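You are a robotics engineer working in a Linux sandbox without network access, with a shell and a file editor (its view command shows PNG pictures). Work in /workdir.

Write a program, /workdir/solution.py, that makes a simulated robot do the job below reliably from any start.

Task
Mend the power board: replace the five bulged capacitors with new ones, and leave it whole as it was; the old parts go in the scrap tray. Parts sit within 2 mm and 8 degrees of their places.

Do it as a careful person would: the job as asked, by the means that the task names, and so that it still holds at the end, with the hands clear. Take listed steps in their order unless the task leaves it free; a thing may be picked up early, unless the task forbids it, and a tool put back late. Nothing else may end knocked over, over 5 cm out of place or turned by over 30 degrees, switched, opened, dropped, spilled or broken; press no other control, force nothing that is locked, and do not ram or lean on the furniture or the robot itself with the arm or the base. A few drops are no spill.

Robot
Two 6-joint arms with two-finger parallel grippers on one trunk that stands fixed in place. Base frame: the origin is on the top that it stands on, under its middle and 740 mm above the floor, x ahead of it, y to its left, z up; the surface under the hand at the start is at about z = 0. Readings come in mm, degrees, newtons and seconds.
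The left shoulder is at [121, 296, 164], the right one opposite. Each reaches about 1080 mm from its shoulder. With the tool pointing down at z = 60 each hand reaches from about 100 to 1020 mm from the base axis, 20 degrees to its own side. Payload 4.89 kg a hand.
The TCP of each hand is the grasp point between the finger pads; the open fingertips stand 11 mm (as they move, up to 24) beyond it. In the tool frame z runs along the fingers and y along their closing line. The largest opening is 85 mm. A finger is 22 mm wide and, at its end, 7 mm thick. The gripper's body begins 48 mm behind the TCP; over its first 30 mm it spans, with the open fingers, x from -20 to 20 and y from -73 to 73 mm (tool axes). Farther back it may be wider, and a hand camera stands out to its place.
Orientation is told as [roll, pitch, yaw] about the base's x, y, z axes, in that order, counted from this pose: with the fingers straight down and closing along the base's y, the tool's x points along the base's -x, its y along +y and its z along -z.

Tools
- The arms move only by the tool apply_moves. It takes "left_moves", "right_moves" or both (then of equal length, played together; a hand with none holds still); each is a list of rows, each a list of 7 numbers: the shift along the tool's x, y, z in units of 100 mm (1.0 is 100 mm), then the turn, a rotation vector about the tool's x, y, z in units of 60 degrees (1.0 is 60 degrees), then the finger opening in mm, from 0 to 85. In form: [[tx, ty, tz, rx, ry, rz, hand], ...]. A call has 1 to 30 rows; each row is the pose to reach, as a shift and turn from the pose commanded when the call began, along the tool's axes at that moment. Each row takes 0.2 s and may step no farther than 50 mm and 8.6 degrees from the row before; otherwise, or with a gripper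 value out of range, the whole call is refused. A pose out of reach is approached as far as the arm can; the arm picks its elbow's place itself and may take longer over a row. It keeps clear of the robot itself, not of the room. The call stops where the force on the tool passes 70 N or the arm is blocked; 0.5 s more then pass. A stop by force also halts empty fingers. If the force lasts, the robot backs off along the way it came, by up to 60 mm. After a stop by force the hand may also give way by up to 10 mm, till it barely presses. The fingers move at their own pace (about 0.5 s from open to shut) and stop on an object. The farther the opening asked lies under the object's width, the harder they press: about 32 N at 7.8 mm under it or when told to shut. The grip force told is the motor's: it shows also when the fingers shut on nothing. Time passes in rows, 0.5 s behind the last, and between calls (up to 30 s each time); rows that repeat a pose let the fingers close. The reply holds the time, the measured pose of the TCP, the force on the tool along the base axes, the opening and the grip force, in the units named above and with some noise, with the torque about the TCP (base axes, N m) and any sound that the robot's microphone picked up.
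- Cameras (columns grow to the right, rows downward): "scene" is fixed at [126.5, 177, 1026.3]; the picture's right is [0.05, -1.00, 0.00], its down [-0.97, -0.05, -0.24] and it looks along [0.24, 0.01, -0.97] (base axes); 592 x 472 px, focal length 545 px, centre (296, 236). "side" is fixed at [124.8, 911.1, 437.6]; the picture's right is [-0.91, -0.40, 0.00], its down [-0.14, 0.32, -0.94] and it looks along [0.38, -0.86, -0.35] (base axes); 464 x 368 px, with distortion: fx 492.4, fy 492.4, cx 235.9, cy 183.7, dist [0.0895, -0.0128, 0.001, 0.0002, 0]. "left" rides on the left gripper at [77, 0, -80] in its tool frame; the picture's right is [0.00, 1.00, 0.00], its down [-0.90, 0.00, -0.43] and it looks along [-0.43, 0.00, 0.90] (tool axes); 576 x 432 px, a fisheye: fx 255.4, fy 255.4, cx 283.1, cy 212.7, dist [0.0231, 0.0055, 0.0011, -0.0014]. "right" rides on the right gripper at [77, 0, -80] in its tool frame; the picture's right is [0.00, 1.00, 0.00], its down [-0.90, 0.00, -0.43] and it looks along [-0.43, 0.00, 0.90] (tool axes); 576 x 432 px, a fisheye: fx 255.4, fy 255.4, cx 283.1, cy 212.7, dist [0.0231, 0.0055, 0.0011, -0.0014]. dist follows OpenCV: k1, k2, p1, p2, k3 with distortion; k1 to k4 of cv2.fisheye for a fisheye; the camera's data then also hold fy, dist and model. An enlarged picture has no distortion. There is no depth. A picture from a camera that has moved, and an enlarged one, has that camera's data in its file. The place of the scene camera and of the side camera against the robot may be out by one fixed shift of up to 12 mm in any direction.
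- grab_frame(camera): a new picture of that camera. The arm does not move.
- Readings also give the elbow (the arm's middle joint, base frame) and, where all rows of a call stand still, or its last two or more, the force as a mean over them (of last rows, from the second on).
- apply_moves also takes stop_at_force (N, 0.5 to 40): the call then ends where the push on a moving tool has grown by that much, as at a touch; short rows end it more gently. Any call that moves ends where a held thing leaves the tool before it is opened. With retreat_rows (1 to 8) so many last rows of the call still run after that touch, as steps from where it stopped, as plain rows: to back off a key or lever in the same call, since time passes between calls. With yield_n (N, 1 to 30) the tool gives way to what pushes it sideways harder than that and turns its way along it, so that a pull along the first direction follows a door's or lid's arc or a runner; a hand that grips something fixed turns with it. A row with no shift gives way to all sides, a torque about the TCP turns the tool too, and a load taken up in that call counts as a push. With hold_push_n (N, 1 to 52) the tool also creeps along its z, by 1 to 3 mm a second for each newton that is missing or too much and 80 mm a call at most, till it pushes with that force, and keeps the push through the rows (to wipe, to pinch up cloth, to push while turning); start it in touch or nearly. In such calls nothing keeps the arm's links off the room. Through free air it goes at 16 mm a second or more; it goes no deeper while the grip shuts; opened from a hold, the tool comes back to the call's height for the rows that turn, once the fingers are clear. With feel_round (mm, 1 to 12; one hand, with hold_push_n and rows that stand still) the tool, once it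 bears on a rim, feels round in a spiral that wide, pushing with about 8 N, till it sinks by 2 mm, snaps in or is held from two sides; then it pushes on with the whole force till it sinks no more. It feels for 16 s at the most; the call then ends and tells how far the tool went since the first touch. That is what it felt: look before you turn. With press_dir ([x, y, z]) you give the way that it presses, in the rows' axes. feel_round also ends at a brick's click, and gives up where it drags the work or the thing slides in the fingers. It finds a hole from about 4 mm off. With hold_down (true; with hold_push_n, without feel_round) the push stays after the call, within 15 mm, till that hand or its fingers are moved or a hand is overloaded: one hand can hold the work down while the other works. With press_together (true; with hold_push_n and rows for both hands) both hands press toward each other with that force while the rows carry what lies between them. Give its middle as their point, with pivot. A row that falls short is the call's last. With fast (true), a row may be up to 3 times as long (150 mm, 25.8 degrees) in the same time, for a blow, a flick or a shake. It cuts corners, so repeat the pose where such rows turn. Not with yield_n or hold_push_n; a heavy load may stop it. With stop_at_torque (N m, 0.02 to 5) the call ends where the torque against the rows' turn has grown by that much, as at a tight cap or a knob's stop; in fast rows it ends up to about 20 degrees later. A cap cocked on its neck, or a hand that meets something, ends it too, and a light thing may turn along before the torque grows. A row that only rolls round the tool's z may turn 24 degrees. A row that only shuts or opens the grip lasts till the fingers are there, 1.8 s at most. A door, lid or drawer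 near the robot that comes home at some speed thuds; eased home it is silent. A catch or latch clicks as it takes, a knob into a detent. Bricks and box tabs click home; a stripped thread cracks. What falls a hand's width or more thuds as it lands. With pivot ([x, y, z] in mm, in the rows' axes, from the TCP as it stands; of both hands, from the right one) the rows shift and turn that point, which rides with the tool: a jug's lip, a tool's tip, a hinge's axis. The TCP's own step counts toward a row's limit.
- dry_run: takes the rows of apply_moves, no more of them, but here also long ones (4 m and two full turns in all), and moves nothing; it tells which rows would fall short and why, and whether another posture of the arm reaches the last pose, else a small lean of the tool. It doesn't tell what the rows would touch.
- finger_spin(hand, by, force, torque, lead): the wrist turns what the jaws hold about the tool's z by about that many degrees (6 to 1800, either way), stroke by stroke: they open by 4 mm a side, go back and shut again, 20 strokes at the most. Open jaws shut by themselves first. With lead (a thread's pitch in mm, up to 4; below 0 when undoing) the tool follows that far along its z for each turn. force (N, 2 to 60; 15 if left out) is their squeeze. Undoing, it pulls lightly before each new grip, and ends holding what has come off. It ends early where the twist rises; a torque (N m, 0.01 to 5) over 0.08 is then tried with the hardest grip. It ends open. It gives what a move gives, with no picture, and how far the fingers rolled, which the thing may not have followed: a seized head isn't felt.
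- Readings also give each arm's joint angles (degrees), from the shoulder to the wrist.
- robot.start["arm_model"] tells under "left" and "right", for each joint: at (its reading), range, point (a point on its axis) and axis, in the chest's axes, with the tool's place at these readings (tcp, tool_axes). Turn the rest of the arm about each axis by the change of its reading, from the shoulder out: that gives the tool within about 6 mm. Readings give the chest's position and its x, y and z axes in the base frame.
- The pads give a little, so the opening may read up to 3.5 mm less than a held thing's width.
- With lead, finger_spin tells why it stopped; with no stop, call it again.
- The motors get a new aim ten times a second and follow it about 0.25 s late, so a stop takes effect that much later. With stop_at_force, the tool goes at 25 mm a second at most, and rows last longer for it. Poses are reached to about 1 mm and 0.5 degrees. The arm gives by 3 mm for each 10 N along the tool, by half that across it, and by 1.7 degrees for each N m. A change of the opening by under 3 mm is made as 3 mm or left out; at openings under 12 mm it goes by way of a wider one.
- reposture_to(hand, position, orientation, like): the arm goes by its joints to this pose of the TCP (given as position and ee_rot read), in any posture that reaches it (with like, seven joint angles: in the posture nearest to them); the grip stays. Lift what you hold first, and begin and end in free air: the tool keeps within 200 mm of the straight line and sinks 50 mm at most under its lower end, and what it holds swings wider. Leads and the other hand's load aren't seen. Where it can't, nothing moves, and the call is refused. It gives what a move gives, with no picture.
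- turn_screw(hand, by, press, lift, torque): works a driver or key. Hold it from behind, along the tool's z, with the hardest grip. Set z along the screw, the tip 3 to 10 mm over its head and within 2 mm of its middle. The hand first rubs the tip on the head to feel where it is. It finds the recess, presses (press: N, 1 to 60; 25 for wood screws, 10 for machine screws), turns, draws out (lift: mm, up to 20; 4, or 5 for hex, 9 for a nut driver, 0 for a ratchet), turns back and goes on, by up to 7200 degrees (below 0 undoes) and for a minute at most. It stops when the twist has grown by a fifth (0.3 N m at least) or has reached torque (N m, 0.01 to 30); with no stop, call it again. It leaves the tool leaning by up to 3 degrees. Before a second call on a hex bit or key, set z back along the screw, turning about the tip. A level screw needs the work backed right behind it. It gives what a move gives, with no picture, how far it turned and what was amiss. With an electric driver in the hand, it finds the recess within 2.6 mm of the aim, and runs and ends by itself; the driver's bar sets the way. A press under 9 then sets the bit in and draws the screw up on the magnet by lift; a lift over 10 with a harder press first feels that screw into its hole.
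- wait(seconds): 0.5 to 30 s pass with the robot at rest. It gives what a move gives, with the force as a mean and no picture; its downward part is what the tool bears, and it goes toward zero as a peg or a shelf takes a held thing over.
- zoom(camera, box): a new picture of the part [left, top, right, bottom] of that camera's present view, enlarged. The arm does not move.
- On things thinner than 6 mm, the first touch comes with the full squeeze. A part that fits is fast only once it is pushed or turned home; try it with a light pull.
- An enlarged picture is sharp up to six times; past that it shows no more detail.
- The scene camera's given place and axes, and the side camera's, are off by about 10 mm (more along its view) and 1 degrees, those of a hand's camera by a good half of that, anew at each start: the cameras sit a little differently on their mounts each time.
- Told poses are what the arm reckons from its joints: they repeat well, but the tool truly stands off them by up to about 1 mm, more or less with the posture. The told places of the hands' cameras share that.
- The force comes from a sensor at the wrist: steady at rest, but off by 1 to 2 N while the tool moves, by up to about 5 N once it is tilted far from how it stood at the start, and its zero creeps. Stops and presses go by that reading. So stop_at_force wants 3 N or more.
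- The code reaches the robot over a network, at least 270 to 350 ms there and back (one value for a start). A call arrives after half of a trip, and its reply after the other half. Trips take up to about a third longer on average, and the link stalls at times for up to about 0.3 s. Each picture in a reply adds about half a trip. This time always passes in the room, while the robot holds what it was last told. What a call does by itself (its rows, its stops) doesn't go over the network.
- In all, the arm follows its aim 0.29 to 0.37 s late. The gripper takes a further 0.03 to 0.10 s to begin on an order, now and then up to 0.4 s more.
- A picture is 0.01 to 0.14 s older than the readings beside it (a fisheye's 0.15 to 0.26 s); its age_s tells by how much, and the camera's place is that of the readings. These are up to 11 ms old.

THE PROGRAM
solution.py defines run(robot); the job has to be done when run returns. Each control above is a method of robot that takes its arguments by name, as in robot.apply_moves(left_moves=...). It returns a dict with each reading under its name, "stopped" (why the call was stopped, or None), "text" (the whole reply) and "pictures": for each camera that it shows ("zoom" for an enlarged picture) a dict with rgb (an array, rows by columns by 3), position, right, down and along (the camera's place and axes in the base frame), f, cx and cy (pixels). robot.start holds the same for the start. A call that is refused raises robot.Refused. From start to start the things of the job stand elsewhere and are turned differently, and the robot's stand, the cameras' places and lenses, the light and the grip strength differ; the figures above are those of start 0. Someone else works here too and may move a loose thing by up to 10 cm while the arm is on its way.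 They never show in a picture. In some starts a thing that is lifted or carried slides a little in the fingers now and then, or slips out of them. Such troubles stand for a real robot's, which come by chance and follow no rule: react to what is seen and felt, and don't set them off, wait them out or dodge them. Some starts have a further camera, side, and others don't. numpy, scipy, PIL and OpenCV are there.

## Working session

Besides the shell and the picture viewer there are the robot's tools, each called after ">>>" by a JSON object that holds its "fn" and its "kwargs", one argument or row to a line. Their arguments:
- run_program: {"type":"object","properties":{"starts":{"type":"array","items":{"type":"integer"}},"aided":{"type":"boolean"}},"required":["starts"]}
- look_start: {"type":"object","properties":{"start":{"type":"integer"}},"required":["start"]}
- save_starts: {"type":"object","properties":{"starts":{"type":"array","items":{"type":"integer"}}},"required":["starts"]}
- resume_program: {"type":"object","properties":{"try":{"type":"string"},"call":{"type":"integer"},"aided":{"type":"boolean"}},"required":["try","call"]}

Start 0 reads:
clock: 0.0
left_position: [479.2, 477.4, 352.1]
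left_ee_rot: [0.0, 0.0, 0.0]
left_force: [0.0, 0.0, 0.0]
left_torque: [0.0, 0.0, 0.0]
left_gripper_width: 85.0
left_gripper_force: 0.0
left_joint angles: [-26.3, -12.3, 0.0, 100.1, 87.8, 90.0, -26.3]
left_elbow: [-18.0, 374.0, 579.0]
right_position: [559.1, -42.9, 286.0]
right_ee_rot: [0.1, 0.0, -0.1]
right_force: [0.0, 0.0, 0.0]
right_torque: [0.0, 0.0, 0.0]
right_gripper_width: 85.0
right_gripper_force: 0.1
right_joint angles: [24.7, 16.6, 0.0, 79.7, 96.3, 89.9, 24.7]
right_elbow: [166.9, -363.2, 570.9]
chest position: [0.1, 0.1, 164.1]
chest axes: [[1.0, 0.0, 0.0], [0.0, 1.0, 0.0], [0.0, 0.0, 1.0]]
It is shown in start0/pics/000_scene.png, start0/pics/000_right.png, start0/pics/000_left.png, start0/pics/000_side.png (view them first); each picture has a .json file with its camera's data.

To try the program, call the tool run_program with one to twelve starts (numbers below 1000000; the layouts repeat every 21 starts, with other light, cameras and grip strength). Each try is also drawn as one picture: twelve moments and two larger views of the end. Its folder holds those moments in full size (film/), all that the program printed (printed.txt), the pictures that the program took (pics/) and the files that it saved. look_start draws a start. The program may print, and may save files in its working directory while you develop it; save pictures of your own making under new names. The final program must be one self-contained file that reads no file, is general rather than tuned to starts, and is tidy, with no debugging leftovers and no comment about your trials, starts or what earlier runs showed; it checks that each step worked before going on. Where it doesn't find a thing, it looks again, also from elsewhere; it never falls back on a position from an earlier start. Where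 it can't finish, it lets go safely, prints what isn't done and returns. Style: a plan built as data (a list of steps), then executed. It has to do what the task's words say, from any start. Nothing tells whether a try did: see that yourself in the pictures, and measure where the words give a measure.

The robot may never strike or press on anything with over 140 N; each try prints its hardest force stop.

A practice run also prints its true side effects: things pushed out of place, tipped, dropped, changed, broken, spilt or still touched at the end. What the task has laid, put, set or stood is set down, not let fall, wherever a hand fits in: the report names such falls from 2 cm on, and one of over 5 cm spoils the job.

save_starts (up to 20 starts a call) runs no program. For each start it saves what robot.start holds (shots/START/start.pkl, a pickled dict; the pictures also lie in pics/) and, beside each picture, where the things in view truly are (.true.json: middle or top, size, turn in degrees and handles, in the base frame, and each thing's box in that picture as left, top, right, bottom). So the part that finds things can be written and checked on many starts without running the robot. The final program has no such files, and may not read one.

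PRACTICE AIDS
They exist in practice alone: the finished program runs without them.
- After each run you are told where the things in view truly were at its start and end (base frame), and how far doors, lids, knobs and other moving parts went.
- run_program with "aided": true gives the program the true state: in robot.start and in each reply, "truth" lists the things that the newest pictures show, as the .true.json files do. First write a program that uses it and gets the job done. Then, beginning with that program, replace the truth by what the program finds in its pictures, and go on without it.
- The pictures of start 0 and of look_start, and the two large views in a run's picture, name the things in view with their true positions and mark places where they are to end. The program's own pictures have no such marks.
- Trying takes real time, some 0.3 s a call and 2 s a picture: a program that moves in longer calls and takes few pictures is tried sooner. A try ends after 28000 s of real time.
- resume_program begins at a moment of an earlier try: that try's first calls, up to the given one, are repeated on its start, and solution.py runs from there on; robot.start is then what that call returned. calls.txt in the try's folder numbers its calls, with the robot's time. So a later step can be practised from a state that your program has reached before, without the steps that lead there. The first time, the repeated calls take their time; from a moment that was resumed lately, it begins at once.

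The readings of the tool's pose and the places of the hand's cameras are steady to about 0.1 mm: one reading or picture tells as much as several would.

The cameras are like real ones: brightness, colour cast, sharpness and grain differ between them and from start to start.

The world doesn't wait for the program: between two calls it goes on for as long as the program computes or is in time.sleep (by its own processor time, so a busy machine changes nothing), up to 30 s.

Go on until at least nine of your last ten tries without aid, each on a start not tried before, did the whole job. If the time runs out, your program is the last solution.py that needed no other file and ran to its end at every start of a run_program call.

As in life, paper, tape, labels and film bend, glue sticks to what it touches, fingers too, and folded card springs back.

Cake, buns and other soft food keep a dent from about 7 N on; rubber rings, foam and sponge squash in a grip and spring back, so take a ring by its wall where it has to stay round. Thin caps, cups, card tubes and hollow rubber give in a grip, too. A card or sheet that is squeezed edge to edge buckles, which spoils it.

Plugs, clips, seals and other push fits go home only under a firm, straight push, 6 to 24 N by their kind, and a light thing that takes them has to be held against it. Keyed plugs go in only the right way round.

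```bash
cd /workdir; ls -laR . | head -50; for f in start0/pics/*.json; do echo $f; cat $f; echo; done; nproc; free -g; python3 -c "import cv2, numpy, scipy; print(cv2.__version__, numpy.__version__, scipy.__version__)"
```

```text
.:
total 16
drwxr-xr-x  4 agent agent 4096 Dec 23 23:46 .
drwxr-xr-x 22 root  root  4096 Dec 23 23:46 ..
drwxr-xr-x  2 agent agent 4096 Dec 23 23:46 pics
drwxr-xr-x  3 agent agent 4096 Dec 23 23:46 start0

./pics:
total 8
drwxr-xr-x 2 agent agent 4096 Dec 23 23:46 .
drwxr-xr-x 4 agent agent 4096 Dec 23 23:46 ..

./start0:
total 12
drwxr-xr-x 3 agent agent 4096 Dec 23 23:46 .
drwxr-xr-x 4 agent agent 4096 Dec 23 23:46 ..
drwxr-xr-x 2 agent agent 4096 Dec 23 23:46 pics

./start0/pics:
total 1392
drwxr-xr-x 2 agent agent   4096 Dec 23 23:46 .
drwxr-xr-x 3 agent agent   4096 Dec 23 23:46 ..
-rw-r--r-- 1 agent agent    270 Jan  1  1970 000_left.json
-rw-r--r-- 1 agent agent 348653 Jan  1  1970 000_left.png
-rw-r--r-- 1 agent agent    267 Jan  1  1970 000_right.json
-rw-r--r-- 1 agent agent 371649 Jan  1  1970 000_right.png
-rw-r--r-- 1 agent agent    193 Jan  1  1970 000_scene.json
-rw-r--r-- 1 agent agent 403306 Jan  1  1970 000_scene.png
-rw-r--r-- 1 agent agent    272 Jan  1  1970 000_side.json
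-rw-r--r-- 1 agent agent 270136 Jan  1  1970 000_side.png
start0/pics/000_left.json
{"position": [401.3, 477.0, 432.0], "right": [0.0016, 1.0, -0.0004], "down": [0.9031, -0.0012, 0.4293], "along": [0.4293, -0.0011, -0.9031], "f": 255.4, "cx": 283.1, "cy": 212.7, "fy": 255.4, "dist": [0.0231, 0.0055, 0.0011, -0.0014], "model": "fisheye", "age_s": 0.211}
start0/pics/000_right.json
{"position": [482.9, -43.4, 366.1], "right": [0.0027, 1.0, 0.0013], "down": [0.9034, -0.003, 0.4288], "along": [0.4288, 0.0001, -0.9034], "f": 255.4, "cx": 283.1, "cy": 212.7, "fy": 255.4, "dist": [0.0231, 0.0055, 0.0011, -0.0014], "model": "fisheye", "age_s": 0.173}
start0/pics/000_scene.json
{"position": [126.5, 177.0, 1026.3], "right": [0.0486, -0.9988, 0.0], "down": [-0.97, -0.0472, -0.2383], "along": [0.238, 0.0116, -0.9712], "f": 544.8, "cx": 296.0, "cy": 236.0, "age_s": 0.071}
start0/pics/000_side.json
{"position": [124.8, 911.1, 437.6], "right": [-0.9146, -0.4043, 0.0], "down": [-0.1427, 0.3228, -0.9356], "along": [0.3783, -0.8558, -0.353], "f": 492.4, "cx": 235.9, "cy": 183.7, "fy": 492.4, "dist": [0.0895, -0.0128, 0.001, 0.0002, 0], "model": "radial", "age_s": 0.073}
2
               total        used        free      shared  buff/cache   available
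Mem:               3           0           3           0           0           3
Swap:              0           0           0
4.12.0 2.3.5 1.16.1
```

View /workdir/start0/pics/000_scene.png

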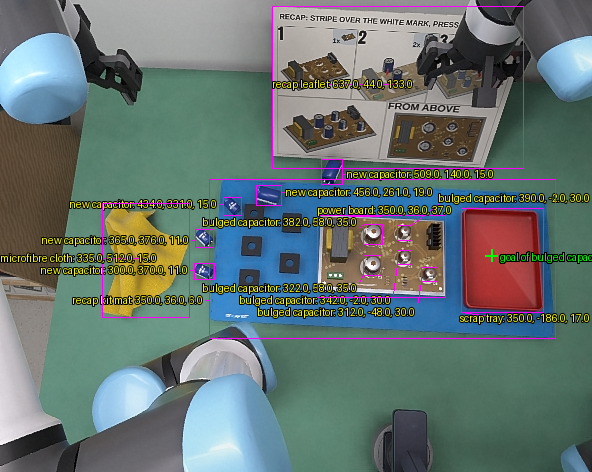

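View /workdir/start0/pics/000_right.png

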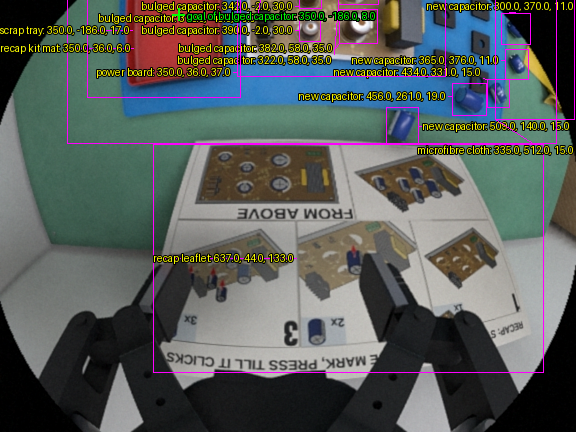

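View /workdir/start0/pics/000_left.png

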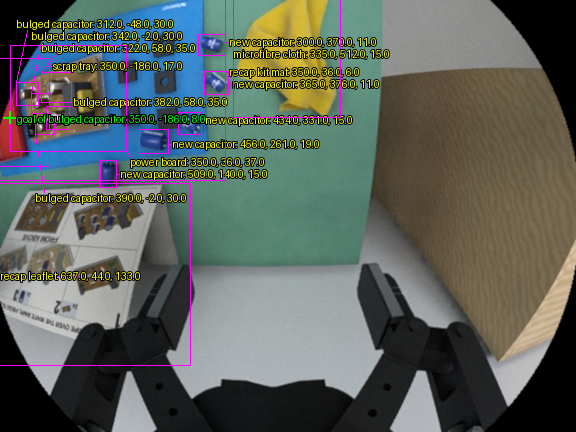

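View /workdir/start0/pics/000_side.png

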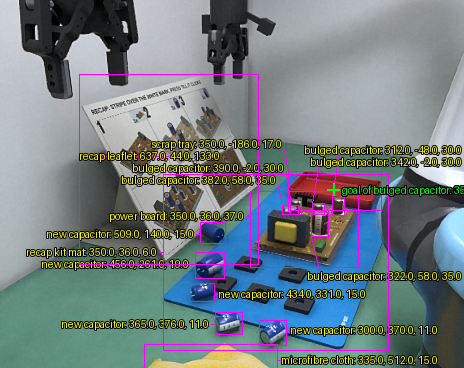

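>>> {"fn": "save_starts", "kwargs": {
  "starts": [0,1,2,3,4,5,6,7,8,9,10,11]
}}

```text
shots/0: start.pkl, pics/000_scene.true.json, pics/000_right.true.json, pics/000_left.true.json, pics/000_side.true.json
shots/1: start.pkl, pics/000_scene.true.json, pics/000_right.true.json, pics/000_left.true.json, pics/000_side.true.json
shots/2: start.pkl, pics/000_scene.true.json, pics/000_right.true.json, pics/000_left.true.json, pics/000_side.true.json
shots/3: start.pkl, pics/000_scene.true.json, pics/000_right.true.json, pics/000_left.true.json, pics/000_side.true.json
shots/4: start.pkl, pics/000_scene.true.json, pics/000_right.true.json, pics/000_left.true.json, pics/000_side.true.json
shots/5: start.pkl, pics/000_scene.true.json, pics/000_right.true.json, pics/000_left.true.json, pics/000_side.true.json
shots/6: start.pkl, pics/000_scene.true.json, pics/000_right.true.json, pics/000_left.true.json, pics/000_side.true.json
shots/7: start.pkl, pics/000_scene.true.json, pics/000_right.true.json, pics/000_left.true.json, pics/000_side.true.json
shots/8: start.pkl, pics/000_scene.true.json, pics/000_right.true.json, pics/000_left.true.json, pics/000_side.true.json
shots/9: start.pkl, pics/000_scene.true.json, pics/000_right.true.json, pics/000_left.true.json, pics/000_side.true.json
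shots/10: start.pkl, pics/000_scene.true.json, pics/000_right.true.json, pics/000_left.true.json, pics/000_side.true.json
shots/11: start.pkl, pics/000_scene.true.json, pics/000_right.true.json, pics/000_left.true.json, pics/000_side.true.json
```

>>> {"fn": "save_starts", "kwargs": {
  "starts": [12,13,14,15,16,17,18,19,20]
}}

```text
shots/12: start.pkl, pics/000_scene.true.json, pics/000_right.true.json, pics/000_left.true.json, pics/000_side.true.json
shots/13: start.pkl, pics/000_scene.true.json, pics/000_right.true.json, pics/000_left.true.json, pics/000_side.true.json
shots/14: start.pkl, pics/000_scene.true.json, pics/000_right.true.json, pics/000_left.true.json, pics/000_side.true.json
shots/15: start.pkl, pics/000_scene.true.json, pics/000_right.true.json, pics/000_left.true.json, pics/000_side.true.json
shots/16: start.pkl, pics/000_scene.true.json, pics/000_right.true.json, pics/000_left.true.json, pics/000_side.true.json
shots/17: start.pkl, pics/000_scene.true.json, pics/000_right.true.json, pics/000_left.true.json, pics/000_side.true.json
shots/18: start.pkl, pics/000_scene.true.json, pics/000_right.true.json, pics/000_left.true.json, pics/000_side.true.json
shots/19: start.pkl, pics/000_scene.true.json, pics/000_right.true.json, pics/000_left.true.json, pics/000_side.true.json
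shots/20: start.pkl, pics/000_scene.true.json, pics/000_right.true.json, pics/000_left.true.json, pics/000_side.true.json
```

```bash
cd /workdir; ls -R shots/0; cat shots/0/pics/000_scene.true.json; python3 -c "
import pickle
s=pickle.load(open('shots/0/start.pkl','rb'))
for k,v in s.items():
    if k=='pictures':
        for c,p in v.items():
            print(c,{kk:(vv if kk!='rgb' else vv.shape) for kk,vv in p.items()})
    else: print(k,':',v)
"
```

```text
shots/0:
pics
start.pkl

shots/0/pics:
000_left.json
000_left.png
000_left.true.json
000_right.json
000_right.png
000_right.true.json
000_scene.json
000_scene.png
000_scene.true.json
000_side.json
000_side.png
000_side.true.json
{"time_s": 0.0, "things": [{"name": "new capacitor", "centre": [509.0, 140.0, 15.0], "size": [29.0, 29.0, 46.0], "yaw": 70.0, "tilt": 90, "foot_top_z": [0.0, 29.0], "box": [321, 159, 342, 184]}, {"name": "new capacitor", "centre": [456.0, 261.0, 19.0], "size": [29.0, 29.0, 46.0], "yaw": -14.0, "tilt": 90, "foot_top_z": [4.0, 33.0], "box": [256, 185, 281, 205]}, {"name": "new capacitor", "centre": [434.0, 331.0, 15.0], "size": [22.0, 22.0, 36.0], "yaw": 39.0, "tilt": 90, "foot_top_z": [4.0, 26.0], "box": [223, 197, 241, 215]}, {"name": "new capacitor", "centre": [300.0, 370.0, 11.0], "size": [22.0, 22.0, 36.0], "yaw": -112.0, "tilt": 90, "foot_top_z": [0.0, 22.0], "box": [194, 263, 214, 279]}, {"name": "new capacitor", "centre": [365.0, 376.0, 11.0], "size": [22.0, 22.0, 36.0], "yaw": -41.0, "tilt": 90, "foot_top_z": [-2.0, 24.0], "box": [195, 229, 213, 247]}, {"name": "bulged capacitor", "centre": [382.0, 58.0, 35.0], "size": [29.0, 29.0, 46.0], "yaw": -90.0, "tilt": 0, "foot_top_z": [13.0, 58.0], "box": [363, 224, 382, 244]}, {"name": "bulged capacitor", "centre": [322.0, 58.0, 35.0],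 "size": [29.0, 29.0, 46.0], "yaw": -90.0, "tilt": 0, "foot_top_z": [13.0, 58.0], "box": [363, 255, 381, 275]}, {"name": "bulged capacitor", "centre": [390.0, -2.0, 30.0], "size": [22.0, 22.0, 36.0], "yaw": -90.0, "tilt": 0, "foot_top_z": [13.0, 48.0], "box": [397, 225, 411, 240]}, {"name": "bulged capacitor", "centre": [342.0, -2.0, 30.0], "size": [22.0, 22.0, 36.0], "yaw": -90.0, "tilt": 0, "foot_top_z": [13.0, 48.0], "box": [397, 250, 411, 264]}, {"name": "bulged capacitor", "centre": [312.0, -48.0, 30.0], "size": [22.0, 22.0, 36.0], "yaw": -90.0, "tilt": 0, "foot_top_z": [13.0, 48.0], "box": [421, 267, 437, 281]}, {"name": "scrap", "top": [350.0, -186.0, 8.0], "size": [134.0, 184.0], "yaw": -90.0}, {"name": "recap leaflet", "centre": [637.0, 44.0, 133.0], "size": [420.0, 193.0, 265.0], "yaw": -91.0, "tilt": 0, "foot_top_z": [0.0, 265.0], "box": [272, 6, 523, 168]}, {"name": "power board", "centre": [350.0, 36.0, 37.0], "size": [240.0, 148.0, 66.0], "yaw": -90.0, "tilt": 0, "foot_top_z": [4.0, 70.0], "box": [317, 215, 445, 297]}, {"name": "recap kit mat", "centre": [350.0, 36.0, 6.0], "size": [640.0, 280.0, 11.0], "yaw": -90.0, "tilt": 0, "foot_top_z": [0.0, 11.0], "box": [209, 179, 555, 338]}, {"name": "microfibre cloth", "centre": [335.0, 512.0, 15.0], "corners": [[209.0, 502.0, 1.0], [357.0, 409.0, 1.0], [425.0, 556.0, 7.0], [215.0, 560.0, 1.0]], "top_z": 50.0, "own_corners": [[419.0, 480.0, 9.0], [357.0, 535.0, 1.0], [215.0, 560.0, 1.0], [357.0, 409.0, 1.0]], "lies_open": 0.26, "box": [102, 203, 189, 317]}, {"name": "scrap tray", "centre": [350.0, -186.0, 17.0], "size": [140.0, 190.0, 25.0], "yaw": -90.0, "tilt": 0, "foot_top_z": [4.0, 29.0], "box": [461, 208, 543, 312]}]}stopped : None
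text : clock: 0.0
left_position: [479.2, 477.4, 352.1]
left_ee_rot: [0.0, 0.0, 0.0]
left_force: [0.0, 0.0, 0.0]
left_torque: [0.0, 0.0, 0.0]
left_gripper_width: 85.0
left_gripper_force: 0.0
left_joint angles: [-26.3, -12.3, 0.0, 100.1, 87.8, 90.0, -26.3]
left_elbow: [-18.0, 374.0, 579.0]
right_position: [559.1, -42.9, 286.0]
right_ee_rot: [0.1, 0.0, -0.1]
right_force: [0.0, 0.0, 0.0]
right_torque: [0.0, 0.0, 0.0]
right_gripper_width: 85.0
right_gripper_force: 0.1
right_joint angles: [24.7, 16.6, 0.0, 79.7, 96.3, 89.9, 24.7]
right_elbow: [166.9, -363.2, 570.9]
chest position: [0.1, 0.1, 164.1]
chest axes: [[1.0, 0.0, 0.0], [0.0, 1.0, 0.0], [0.0, 0.0, 1.0]]
clock : 0.0
left_position : [479.2, 477.4, 352.1]
left_ee_rot : [0.0, 0.0, 0.0]
left_force : [0.0, 0.0, 0.0]
left_torque : [0.0, 0.0, 0.0]
left_gripper_width : 85.0
left_gripper_force : 0.0
left_joint angles : [-26.3, -12.3, 0.0, 100.1, 87.8, 90.0, -26.3]
left_elbow : [-18.0, 374.0, 579.0]
right_position : [559.1, -42.9, 286.0]
right_ee_rot : [0.1, 0.0, -0.1]
right_force : [0.0, 0.0, 0.0]
right_torque : [0.0, 0.0, 0.0]
right_gripper_width : 85.0
right_gripper_force : 0.1
right_joint angles : [24.7, 16.6, 0.0, 79.7, 96.3, 89.9, 24.7]
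right_elbow : [166.9, -363.2, 570.9]
chest position : [0.1, 0.1, 164.1]
chest axes : [[1.0, 0.0, 0.0], [0.0, 1.0, 0.0], [0.0, 0.0, 1.0]]
scene {'position': array([ 126.5,  177. , 1026.3]), 'right': array([ 0.0486, -0.9988,  0.    ]), 'down': array([-0.97  , -0.0472, -0.2383]), 'along': array([ 0.238 ,  0.0116, -0.9712]), 'f': 544.8, 'cx': 296.0, 'cy': 236.0, 'age_s': 0.071, 'rgb': (472, 592, 3)}
right {'position': array([482.9, -43.4, 366.1]), 'right': array([0.0027, 1.    , 0.0013]), 'down': array([ 0.9034, -0.003 ,  0.4288]), 'along': array([ 4.288e-01,  1.000e-04, -9.034e-01]), 'f': 255.4, 'cx': 283.1, 'cy': 212.7, 'fy': 255.4, 'dist': array([ 0.0231,  0.0055,  0.0011, -0.0014]), 'model': 'fisheye', 'age_s': 0.173, 'rgb': (432, 576, 3)}
left {'position': array([401.3, 477. , 432. ]), 'right': array([ 1.6e-03,  1.0e+00, -4.0e-04]), 'down': array([ 0.9031, -0.0012,  0.4293]), 'along': array([ 0.4293, -0.0011, -0.9031]), 'f': 255.4, 'cx': 283.1, 'cy': 212.7, 'fy': 255.4, 'dist': array([ 0.0231,  0.0055,  0.0011, -0.0014]), 'model': 'fisheye', 'age_s': 0.211, 'rgb': (432, 576, 3)}
side {'position': array([124.8, 911.1, 437.6]), 'right': array([-0.9146, -0.4043,  0.    ]), 'down': array([-0.1427,  0.3228, -0.9356]), 'along': array([ 0.3783, -0.8558, -0.353 ]), 'f': 492.4, 'cx': 235.9, 'cy': 183.7, 'fy': 492.4, 'dist': array([ 0.0895, -0.0128,  0.001 ,  0.0002,  0.    ]), 'model': 'radial', 'age_s': 0.073, 'rgb': (368, 464, 3)}
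arm_model : {'left': {'at': [-26.27, -12.28, 0.0, 100.1, 87.8, 89.99, -26.28], 'range': [[-170.0, 170.0], [-95.0, 112.0], [0.0, 0.0], [2.0, 164.0], [-66.0, 273.0], [-170.0, 170.0], [-175.0, 175.0]], 'point': [[60.0, 420.0, 0.0], [121.1, 296.3, 0.0], [121.1, 296.3, 0.0], [-18.0, 373.7, 415.3], [333.3, 547.1, 430.2], [389.5, 433.2, 430.2], [479.2, 477.4, 330.2]], 'axis': [[0.0, 0.0, -1.0], [-0.4426, 0.8967, 0.0], [0.0, 0.0, 0.0], [-0.4426, 0.8967, 0.0], [0.4426, -0.8967, 0.0], [0.8967, 0.4426, -0.0004], [0.0003, 0.0003, 1.0]], 'slides': [False, False, False, False, False, False, False], 'tcp': [479.1, 477.4, 188.1], 'tool_axes': [[-1.0, 0.0002, 0.0003], [0.0002, 1.0, -0.0003], [-0.0003, -0.0003, -1.0]]}, 'right': {'at': [24.68, 16.6, 0.0, 79.72, 96.33, 89.92, 24.74], 'range': [[-170.0, 170.0], [-95.0, 112.0], [0.0, 0.0], [2.0, 164.0], [-66.0, 273.0], [-170.0, 170.0], [-175.0, 175.0]], 'point': [[60.0, -420.0, 0.0], [2.4, -294.6, 0.0], [2.4, -294.6, 0.0], [167.4, -362.9, 407.3], [521.5, -200.3, 364.2], [468.4, -84.9, 364.2], [559.3, -43.0, 264.2]], 'axis': [[0.0, 0.0, 1.0], [-0.4175, 0.9087, 0.0], [0.0, 0.0, 0.0], [-0.4175, 0.9087, 0.0], [0.4175, -0.9087, 0.0], [-0.9087, -0.4175, -0.0001], [-0.0005, 0.0013, -1.0]], 'slides': [False, False, False, False, False, False, False], 'tcp': [559.2, -42.8, 122.1], 'tool_axes': [[-1.0, 0.001, 0.0005], [0.001, 1.0, 0.0013], [-0.0005, 0.0013, -1.0]]}}
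```

```bash
cd /workdir; mkdir -p w; cat > w/mont.py <<'E'
import pickle, numpy as np, cv2, sys
from PIL import Image
for part,(a,b) in enumerate([(0,6),(6,12),(12,18),(18,21)]):
    ims=[]
    for i in range(a,b):
        s=pickle.load(open(f'shots/{i}/start.pkl','rb'))
        im=s['pictures']['scene']['rgb'].copy()
        c=np.zeros((520,660,3),np.uint8); h,w=im.shape[:2]; c[:min(h,520),:min(w,660)]=im[:520,:660]
        cv2.putText(c,str(i),(5,25),0,1,(255,255,0),2)
        ims.append(c)
        print(i,{k:(p['rgb'].shape,round(p['f']),p.get('model')) for k,p in s['pictures'].items()}, s['left_position'],s['right_position'],s['chest position'],s['pictures']['scene']['position'])
    while len(ims)%3: ims.append(ims[0]*0)
    Image.fromarray(np.vstack([np.hstack(ims[k:k+3]) for k in range(0,len(ims),3)])).save(f'w/m{part}.png')
E
python3 w/mont.py
```

```text
0 {'scene': ((472, 592, 3), 545, None), 'right': ((432, 576, 3), 255, 'fisheye'), 'left': ((432, 576, 3), 255, 'fisheye'), 'side': ((368, 464, 3), 492, 'radial')} [479.2, 477.4, 352.1] [559.1, -42.9, 286.0] [0.1, 0.1, 164.1] [ 126.5  177.  1026.3]
1 {'scene': ((472, 592, 3), 648, None), 'right': ((432, 576, 3), 255, 'fisheye'), 'left': ((432, 576, 3), 255, 'fisheye'), 'side': ((368, 464, 3), 494, 'radial')} [540.7, 415.7, 336.4] [555.6, -76.0, 359.7] [0.1, 0.1, 164.0] [ -13.4   49.3 1361.8]
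2 {'scene': ((472, 592, 3), 262, None), 'right': ((432, 576, 3), 255, 'fisheye'), 'left': ((432, 576, 3), 255, 'fisheye'), 'side': ((368, 464, 3), 450, 'radial')} [519.4, 211.6, 329.0] [607.8, -242.9, 342.8] [0.1, -0.1, 164.2] [-80.2  -4.8 823.8]
3 {'scene': ((472, 592, 3), 224, None), 'right': ((432, 576, 3), 255, 'fisheye'), 'left': ((432, 576, 3), 255, 'fisheye'), 'side': ((368, 464, 3), 356, 'radial')} [628.7, 334.0, 276.2] [516.0, -220.4, 365.5] [0.1, 0.0, 164.2] [-84.3 -10.8 820.9]
4 {'scene': ((472, 592, 3), 648, None), 'right': ((432, 576, 3), 255, 'fisheye'), 'left': ((432, 576, 3), 255, 'fisheye'), 'side': ((368, 464, 3), 494, 'radial')} [407.5, 530.6, 300.5] [473.3, 26.7, 289.5] [0.1, -0.1, 163.9] [  20.7  237.6 1017.8]
5 {'scene': ((472, 592, 3), 489, None), 'right': ((432, 576, 3), 255, 'fisheye'), 'left': ((432, 576, 3), 255, 'fisheye'), 'side': ((368, 464, 3), 455, 'radial')} [469.5, 486.4, 328.8] [388.1, 0.6, 347.4] [0.0, 0.0, 164.0] [ 338.8  256.1 1024.9]
6 {'scene': ((472, 592, 3), 648, None), 'right': ((432, 576, 3), 255, 'fisheye'), 'left': ((432, 576, 3), 255, 'fisheye'), 'side': ((368, 464, 3), 469, 'radial')} [488.3, 337.9, 348.1] [548.0, -120.7, 308.3] [0.2, -0.0, 164.0] [ 58.6 211.6 942.8]
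7 {'scene': ((472, 592, 3), 573, None), 'right': ((432, 576, 3), 255, 'fisheye'), 'left': ((432, 576, 3), 255, 'fisheye'), 'side': ((368, 464, 3), 494, 'radial')} [550.2, 459.7, 302.4] [556.4, -72.8, 274.2] [0.2, 0.1, 164.0] [  95.2   43.7 1019.1]
8 {'scene': ((472, 592, 3), 222, None), 'right': ((432, 576, 3), 255, 'fisheye'), 'left': ((432, 576, 3), 255, 'fisheye'), 'side': ((368, 464, 3), 458, 'radial')} [483.4, 644.7, 270.9] [382.8, 65.2, 365.1] [-0.0, -0.1, 164.0] [-81.6  16.2 824. ]
9 {'scene': ((472, 592, 3), 411, None), 'right': ((432, 576, 3), 255, 'fisheye'), 'left': ((432, 576, 3), 255, 'fisheye'), 'side': ((368, 464, 3), 418, 'radial')} [460.5, 416.8, 270.9] [561.0, -16.1, 261.7] [-0.0, 0.0, 164.1] [ 204.5   99.2 1037.4]
10 {'scene': ((472, 592, 3), 512, None), 'right': ((432, 576, 3), 255, 'fisheye'), 'left': ((432, 576, 3), 255, 'fisheye'), 'side': ((368, 464, 3), 400, 'radial')} [598.3, 353.5, 286.5] [537.8, -159.1, 299.3] [-0.1, -0.0, 164.0] [ 110.8   24.2 1063.5]
11 {'scene': ((472, 592, 3), 507, None), 'right': ((432, 576, 3), 255, 'fisheye'), 'left': ((432, 576, 3), 255, 'fisheye'), 'side': ((368, 464, 3), 494, 'radial')} [560.3, 546.5, 264.3] [471.0, -60.7, 369.4] [-0.2, 0.1, 163.8] [  97.4   30.5 1059.1]
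12 {'scene': ((472, 592, 3), 567, None), 'right': ((432, 576, 3), 255, 'fisheye'), 'left': ((432, 576, 3), 255, 'fisheye'), 'side': ((368, 464, 3), 431, 'radial')} [587.4, 308.2, 290.9] [530.7, -181.4, 362.1] [0.1, -0.1, 164.2] [ 55.7 -56.9 997.9]
13 {'scene': ((472, 592, 3), 524, None), 'right': ((432, 576, 3), 255, 'fisheye'), 'left': ((432, 576, 3), 255, 'fisheye'), 'side': ((368, 464, 3), 383, 'radial')} [566.1, 525.8, 317.1] [560.0, -30.9, 323.2] [-0.0, -0.0, 164.1] [ 362.4  -95.8 1074.9]
14 {'scene': ((472, 592, 3), 526, None), 'right': ((432, 576, 3), 255, 'fisheye'), 'left': ((432, 576, 3), 255, 'fisheye'), 'side': ((368, 464, 3), 396, 'radial')} [571.2, 432.2, 316.3] [467.3, -82.6, 350.1] [0.0, -0.1, 164.0] [  45.1   -8.9 1034.4]
15 {'scene': ((472, 592, 3), 606, None), 'right': ((432, 576, 3), 255, 'fisheye'), 'left': ((432, 576, 3), 255, 'fisheye'), 'side': ((368, 464, 3), 413, 'radial')} [429.5, 425.0, 310.4] [385.4, 48.3, 353.2] [-0.0, 0.1, 164.1] [ 289.4  215.1 1008.2]
16 {'scene': ((472, 592, 3), 598, None), 'right': ((432, 576, 3), 255, 'fisheye'), 'left': ((432, 576, 3), 255, 'fisheye'), 'side': ((368, 464, 3), 494, 'radial')} [466.9, 88.1, 350.7] [632.9, -291.7, 322.5] [0.0, -0.1, 164.1] [-134.6   74.8 1275. ]
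17 {'scene': ((472, 592, 3), 466, None), 'right': ((432, 576, 3), 255, 'fisheye'), 'left': ((432, 576, 3), 255, 'fisheye'), 'side': ((368, 464, 3), 383, 'radial')} [592.6, 263.2, 332.4] [521.7, -207.0, 346.7] [-0.0, -0.0, 163.8] [ 111.1   46.4 1045.4]
18 {'scene': ((472, 592, 3), 603, None), 'right': ((432, 576, 3), 255, 'fisheye'), 'left': ((432, 576, 3), 255, 'fisheye'), 'side': ((368, 464, 3), 407, 'radial')} [530.0, 376.1, 329.7] [560.2, -34.4, 326.2] [0.1, 0.2, 164.0] [109.4 203.2 994.1]
19 {'scene': ((472, 592, 3), 648, None), 'right': ((432, 576, 3), 255, 'fisheye'), 'left': ((432, 576, 3), 255, 'fisheye'), 'side': ((368, 464, 3), 491, 'radial')} [621.2, 322.8, 336.5] [532.0, -177.6, 352.8] [-0.1, 0.0, 164.0] [ -16.3   26.2 1341.4]
20 {'scene': ((472, 592, 3), 559, None), 'right': ((432, 576, 3), 255, 'fisheye'), 'left': ((432, 576, 3), 255, 'fisheye'), 'side': ((368, 464, 3), 406, 'radial')} [518.7, 523.2, 352.4] [388.4, -9.9, 356.5] [-0.0, 0.2, 164.0] [ 397.6  394.4 1052.5]
```

View /workdir/w/m0.png

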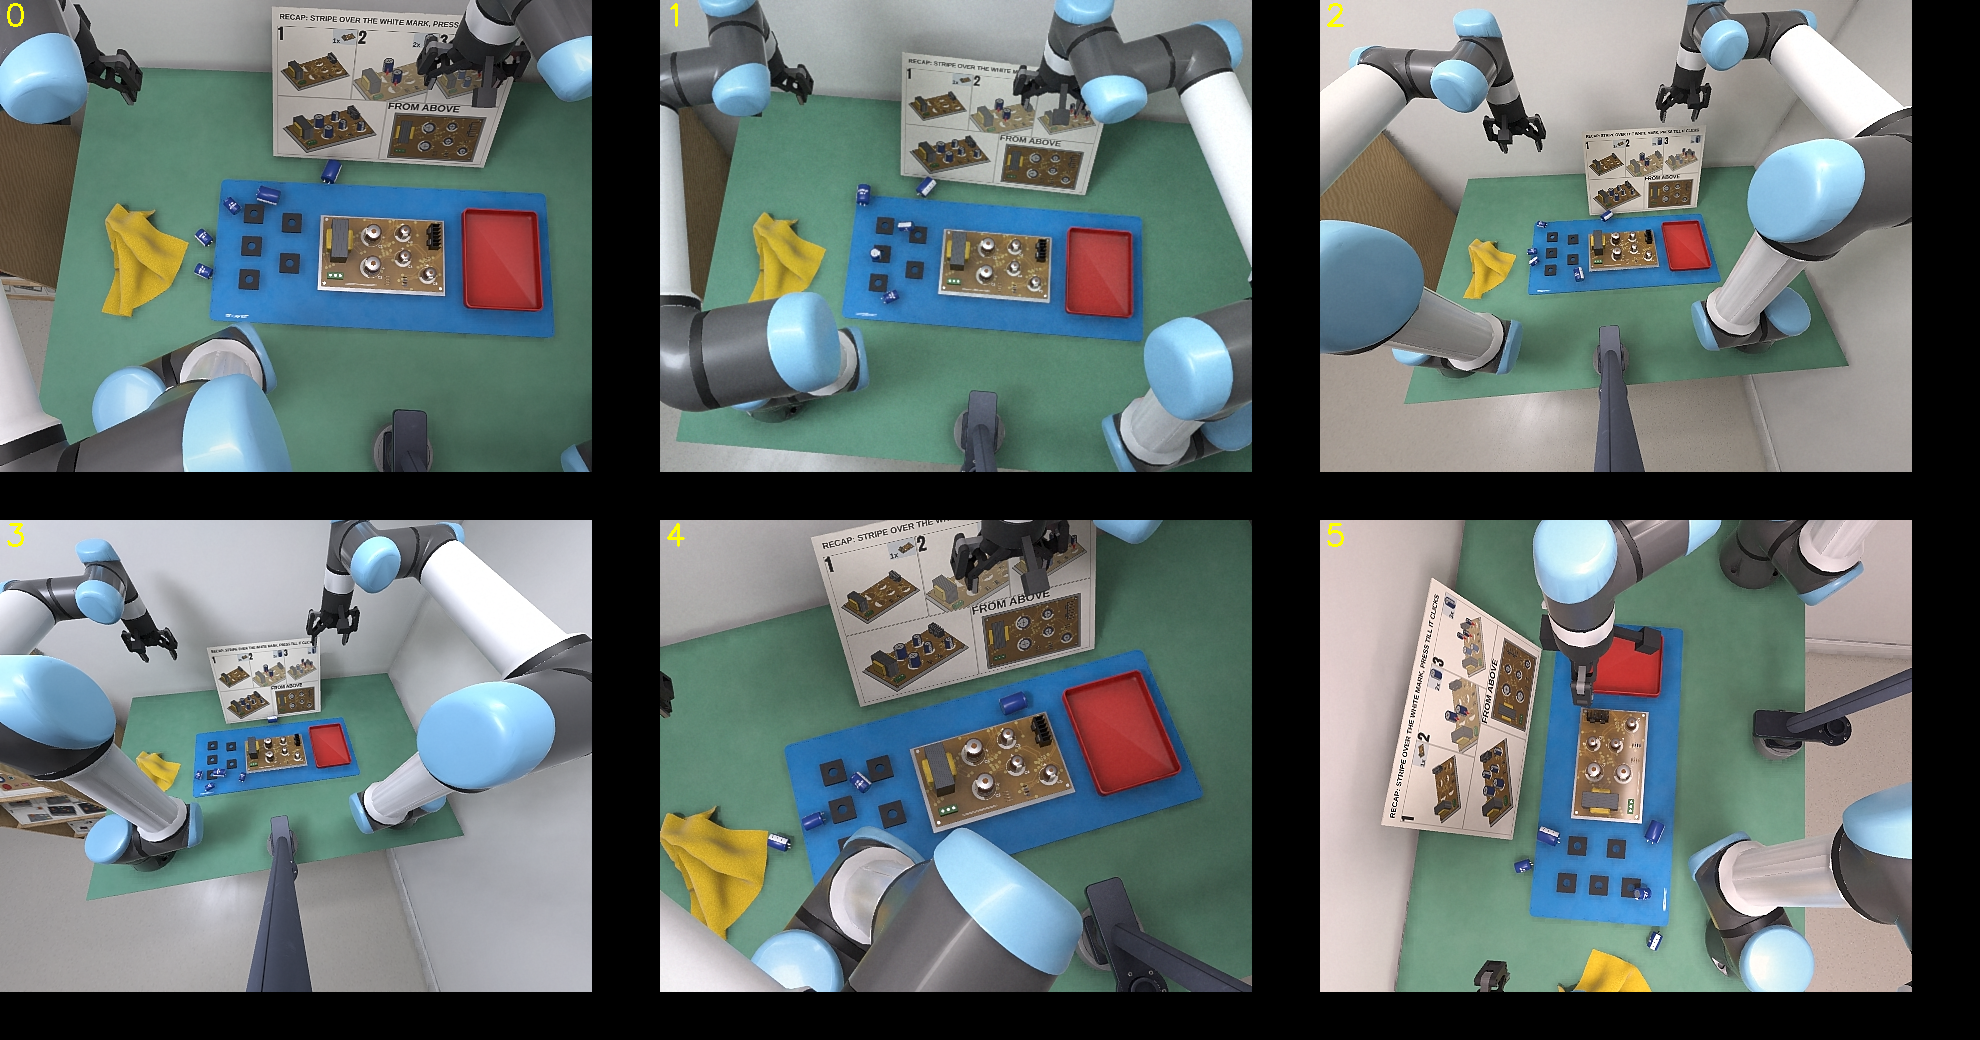

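View /workdir/w/m1.png

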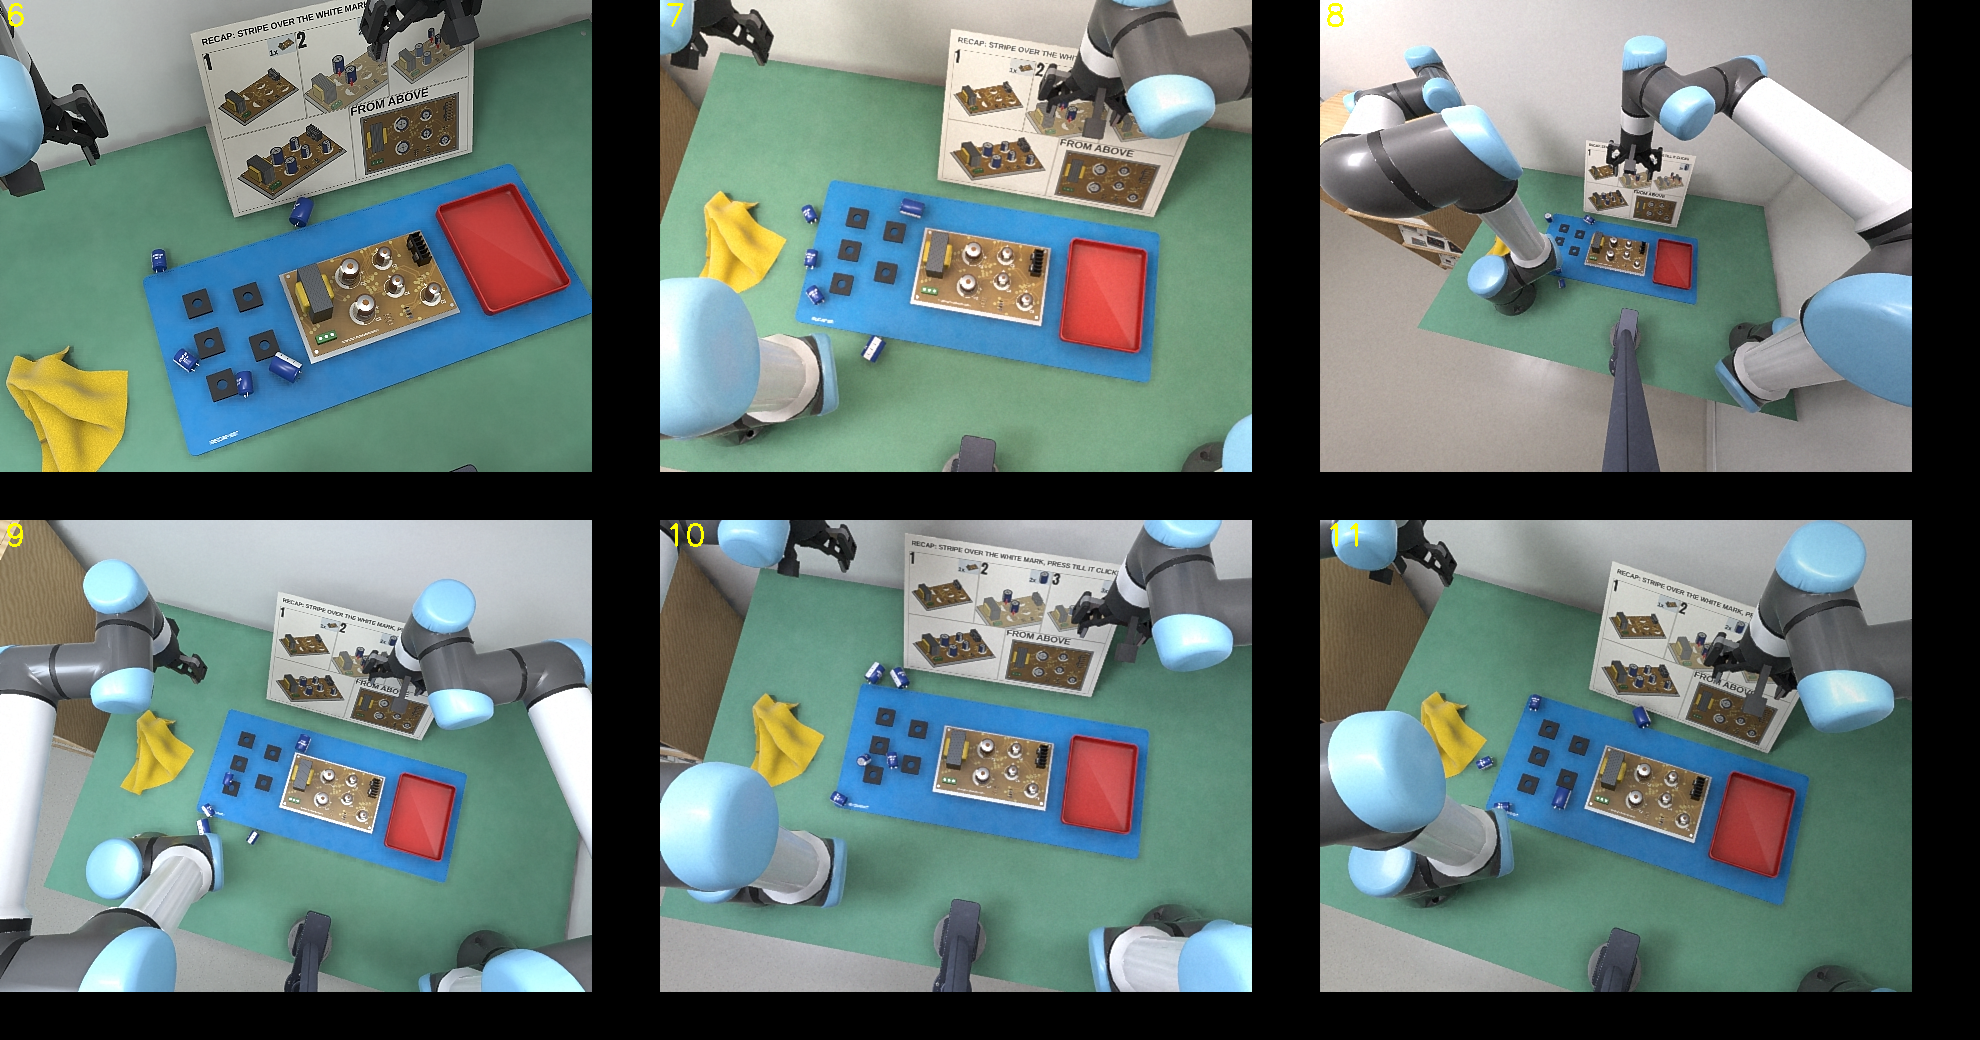

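View /workdir/w/m2.png

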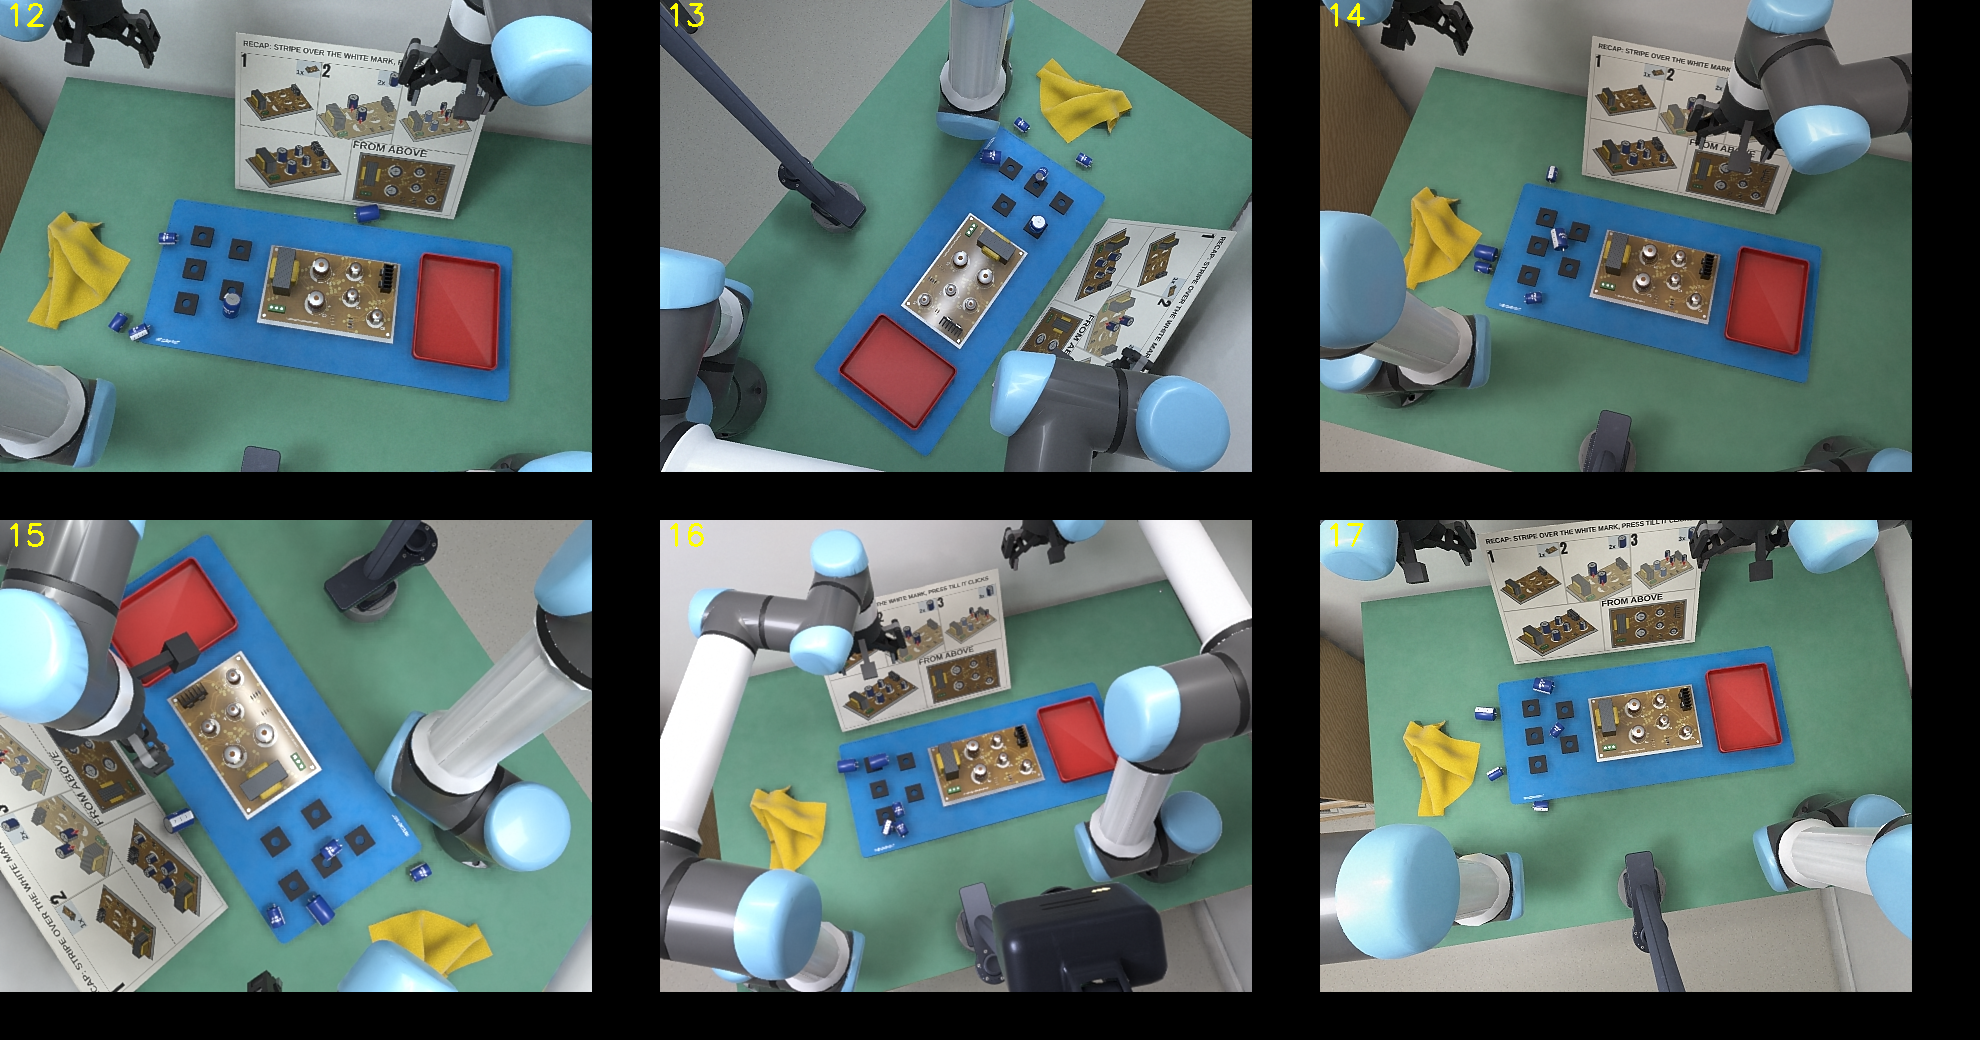

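```bash
cd /workdir; cat > w/lay.py <<'E'
import json, glob, numpy as np
def things(i):
    out=[]
    for f in sorted(glob.glob(f'shots/{i}/pics/*.true.json')):
        for t in json.load(open(f))['things']:
            t.pop('box',None)
            if t not in out: out.append(t)
    return out
if __name__=='__main__':
  for i in range(21):
    T=things(i)
    g=lambda n:[t for t in T if t['name']==n]
    m=g('recap kit mat')[0]; b=g('power board')[0]
    a=np.radians(m['yaw']); R=np.array([[np.cos(a),np.sin(a)],[-np.sin(a),np.cos(a)]])
    loc=lambda t:(R@(np.array(t['centre'][:2])-m['centre'][:2])).round().astype(int).tolist()
    print(i,'mat',m['centre'],m['yaw'],m['size'],'board',loc(b),b['yaw']-m['yaw'],'tray',loc(g('scrap tray')[0]),'leaf',loc(g('recap leaflet')[0]),g('recap leaflet')[0]['yaw']-m['yaw'],'cloth',[loc(c) for c in g('microfibre cloth')], set(t['name'] for t in T)-{'new capacitor','bulged capacitor','scrap','recap leaflet','power board','recap kit mat','microfibre cloth','scrap tray'})
    print('    old',[(loc(t),t['size'][0],t['yaw']-m['yaw']) for t in g('bulged capacitor')]) if i<4 else None
    print('    new',[(loc(t),int(t['centre'][2]),int(t['size'][0]),t['tilt']) for t in g('new capacitor')])
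E
python3 w/lay.py
```

```text
0 mat [350.0, 36.0, 6.0] -90.0 [640.0, 280.0, 11.0] board [0, 0] 0.0 tray [222, 0] leaf [-8, 287] -1.0 cloth [[-476, -15]] set()
    old [([-22, 32], 29.0, 0.0), ([-22, -28], 29.0, 0.0), ([38, 40], 22.0, 0.0), ([38, -8], 22.0, 0.0), ([84, -38], 22.0, 0.0)]
    new [([-104, 159], 15, 29, 90), ([-225, 106], 19, 29, 90), ([-295, 84], 15, 22, 90), ([-334, -50], 11, 22, 90), ([-340, 15], 11, 22, 90)]
1 mat [350.0, -14.0, 6.0] -90.0 [640.0, 280.0, 11.0] board [0, 0] 0.0 tray [222, 0] leaf [-16, 284] -2.0 cloth [[-476, -15]] set()
    old [([-22, 32], 29.0, 0.0), ([-22, -28], 29.0, 0.0), ([38, 40], 22.0, 0.0), ([38, -8], 22.0, 0.0), ([84, -38], 22.0, 0.0)]
    new [([-169, 164], 15, 29, 90), ([-304, 132], 19, 29, 90), ([-204, 69], 18, 22, 67), ([-221, -91], 15, 22, 90), ([-261, -3], 24, 22, 0)]Traceback (most recent call last):
  File "/workdir/w/lay.py", line 13, in <module>
    m=g('recap kit mat')[0]; b=g('power board')[0]
      ~~~~~~~~~~~~~~~~~~^^^
IndexError: list index out of range
```

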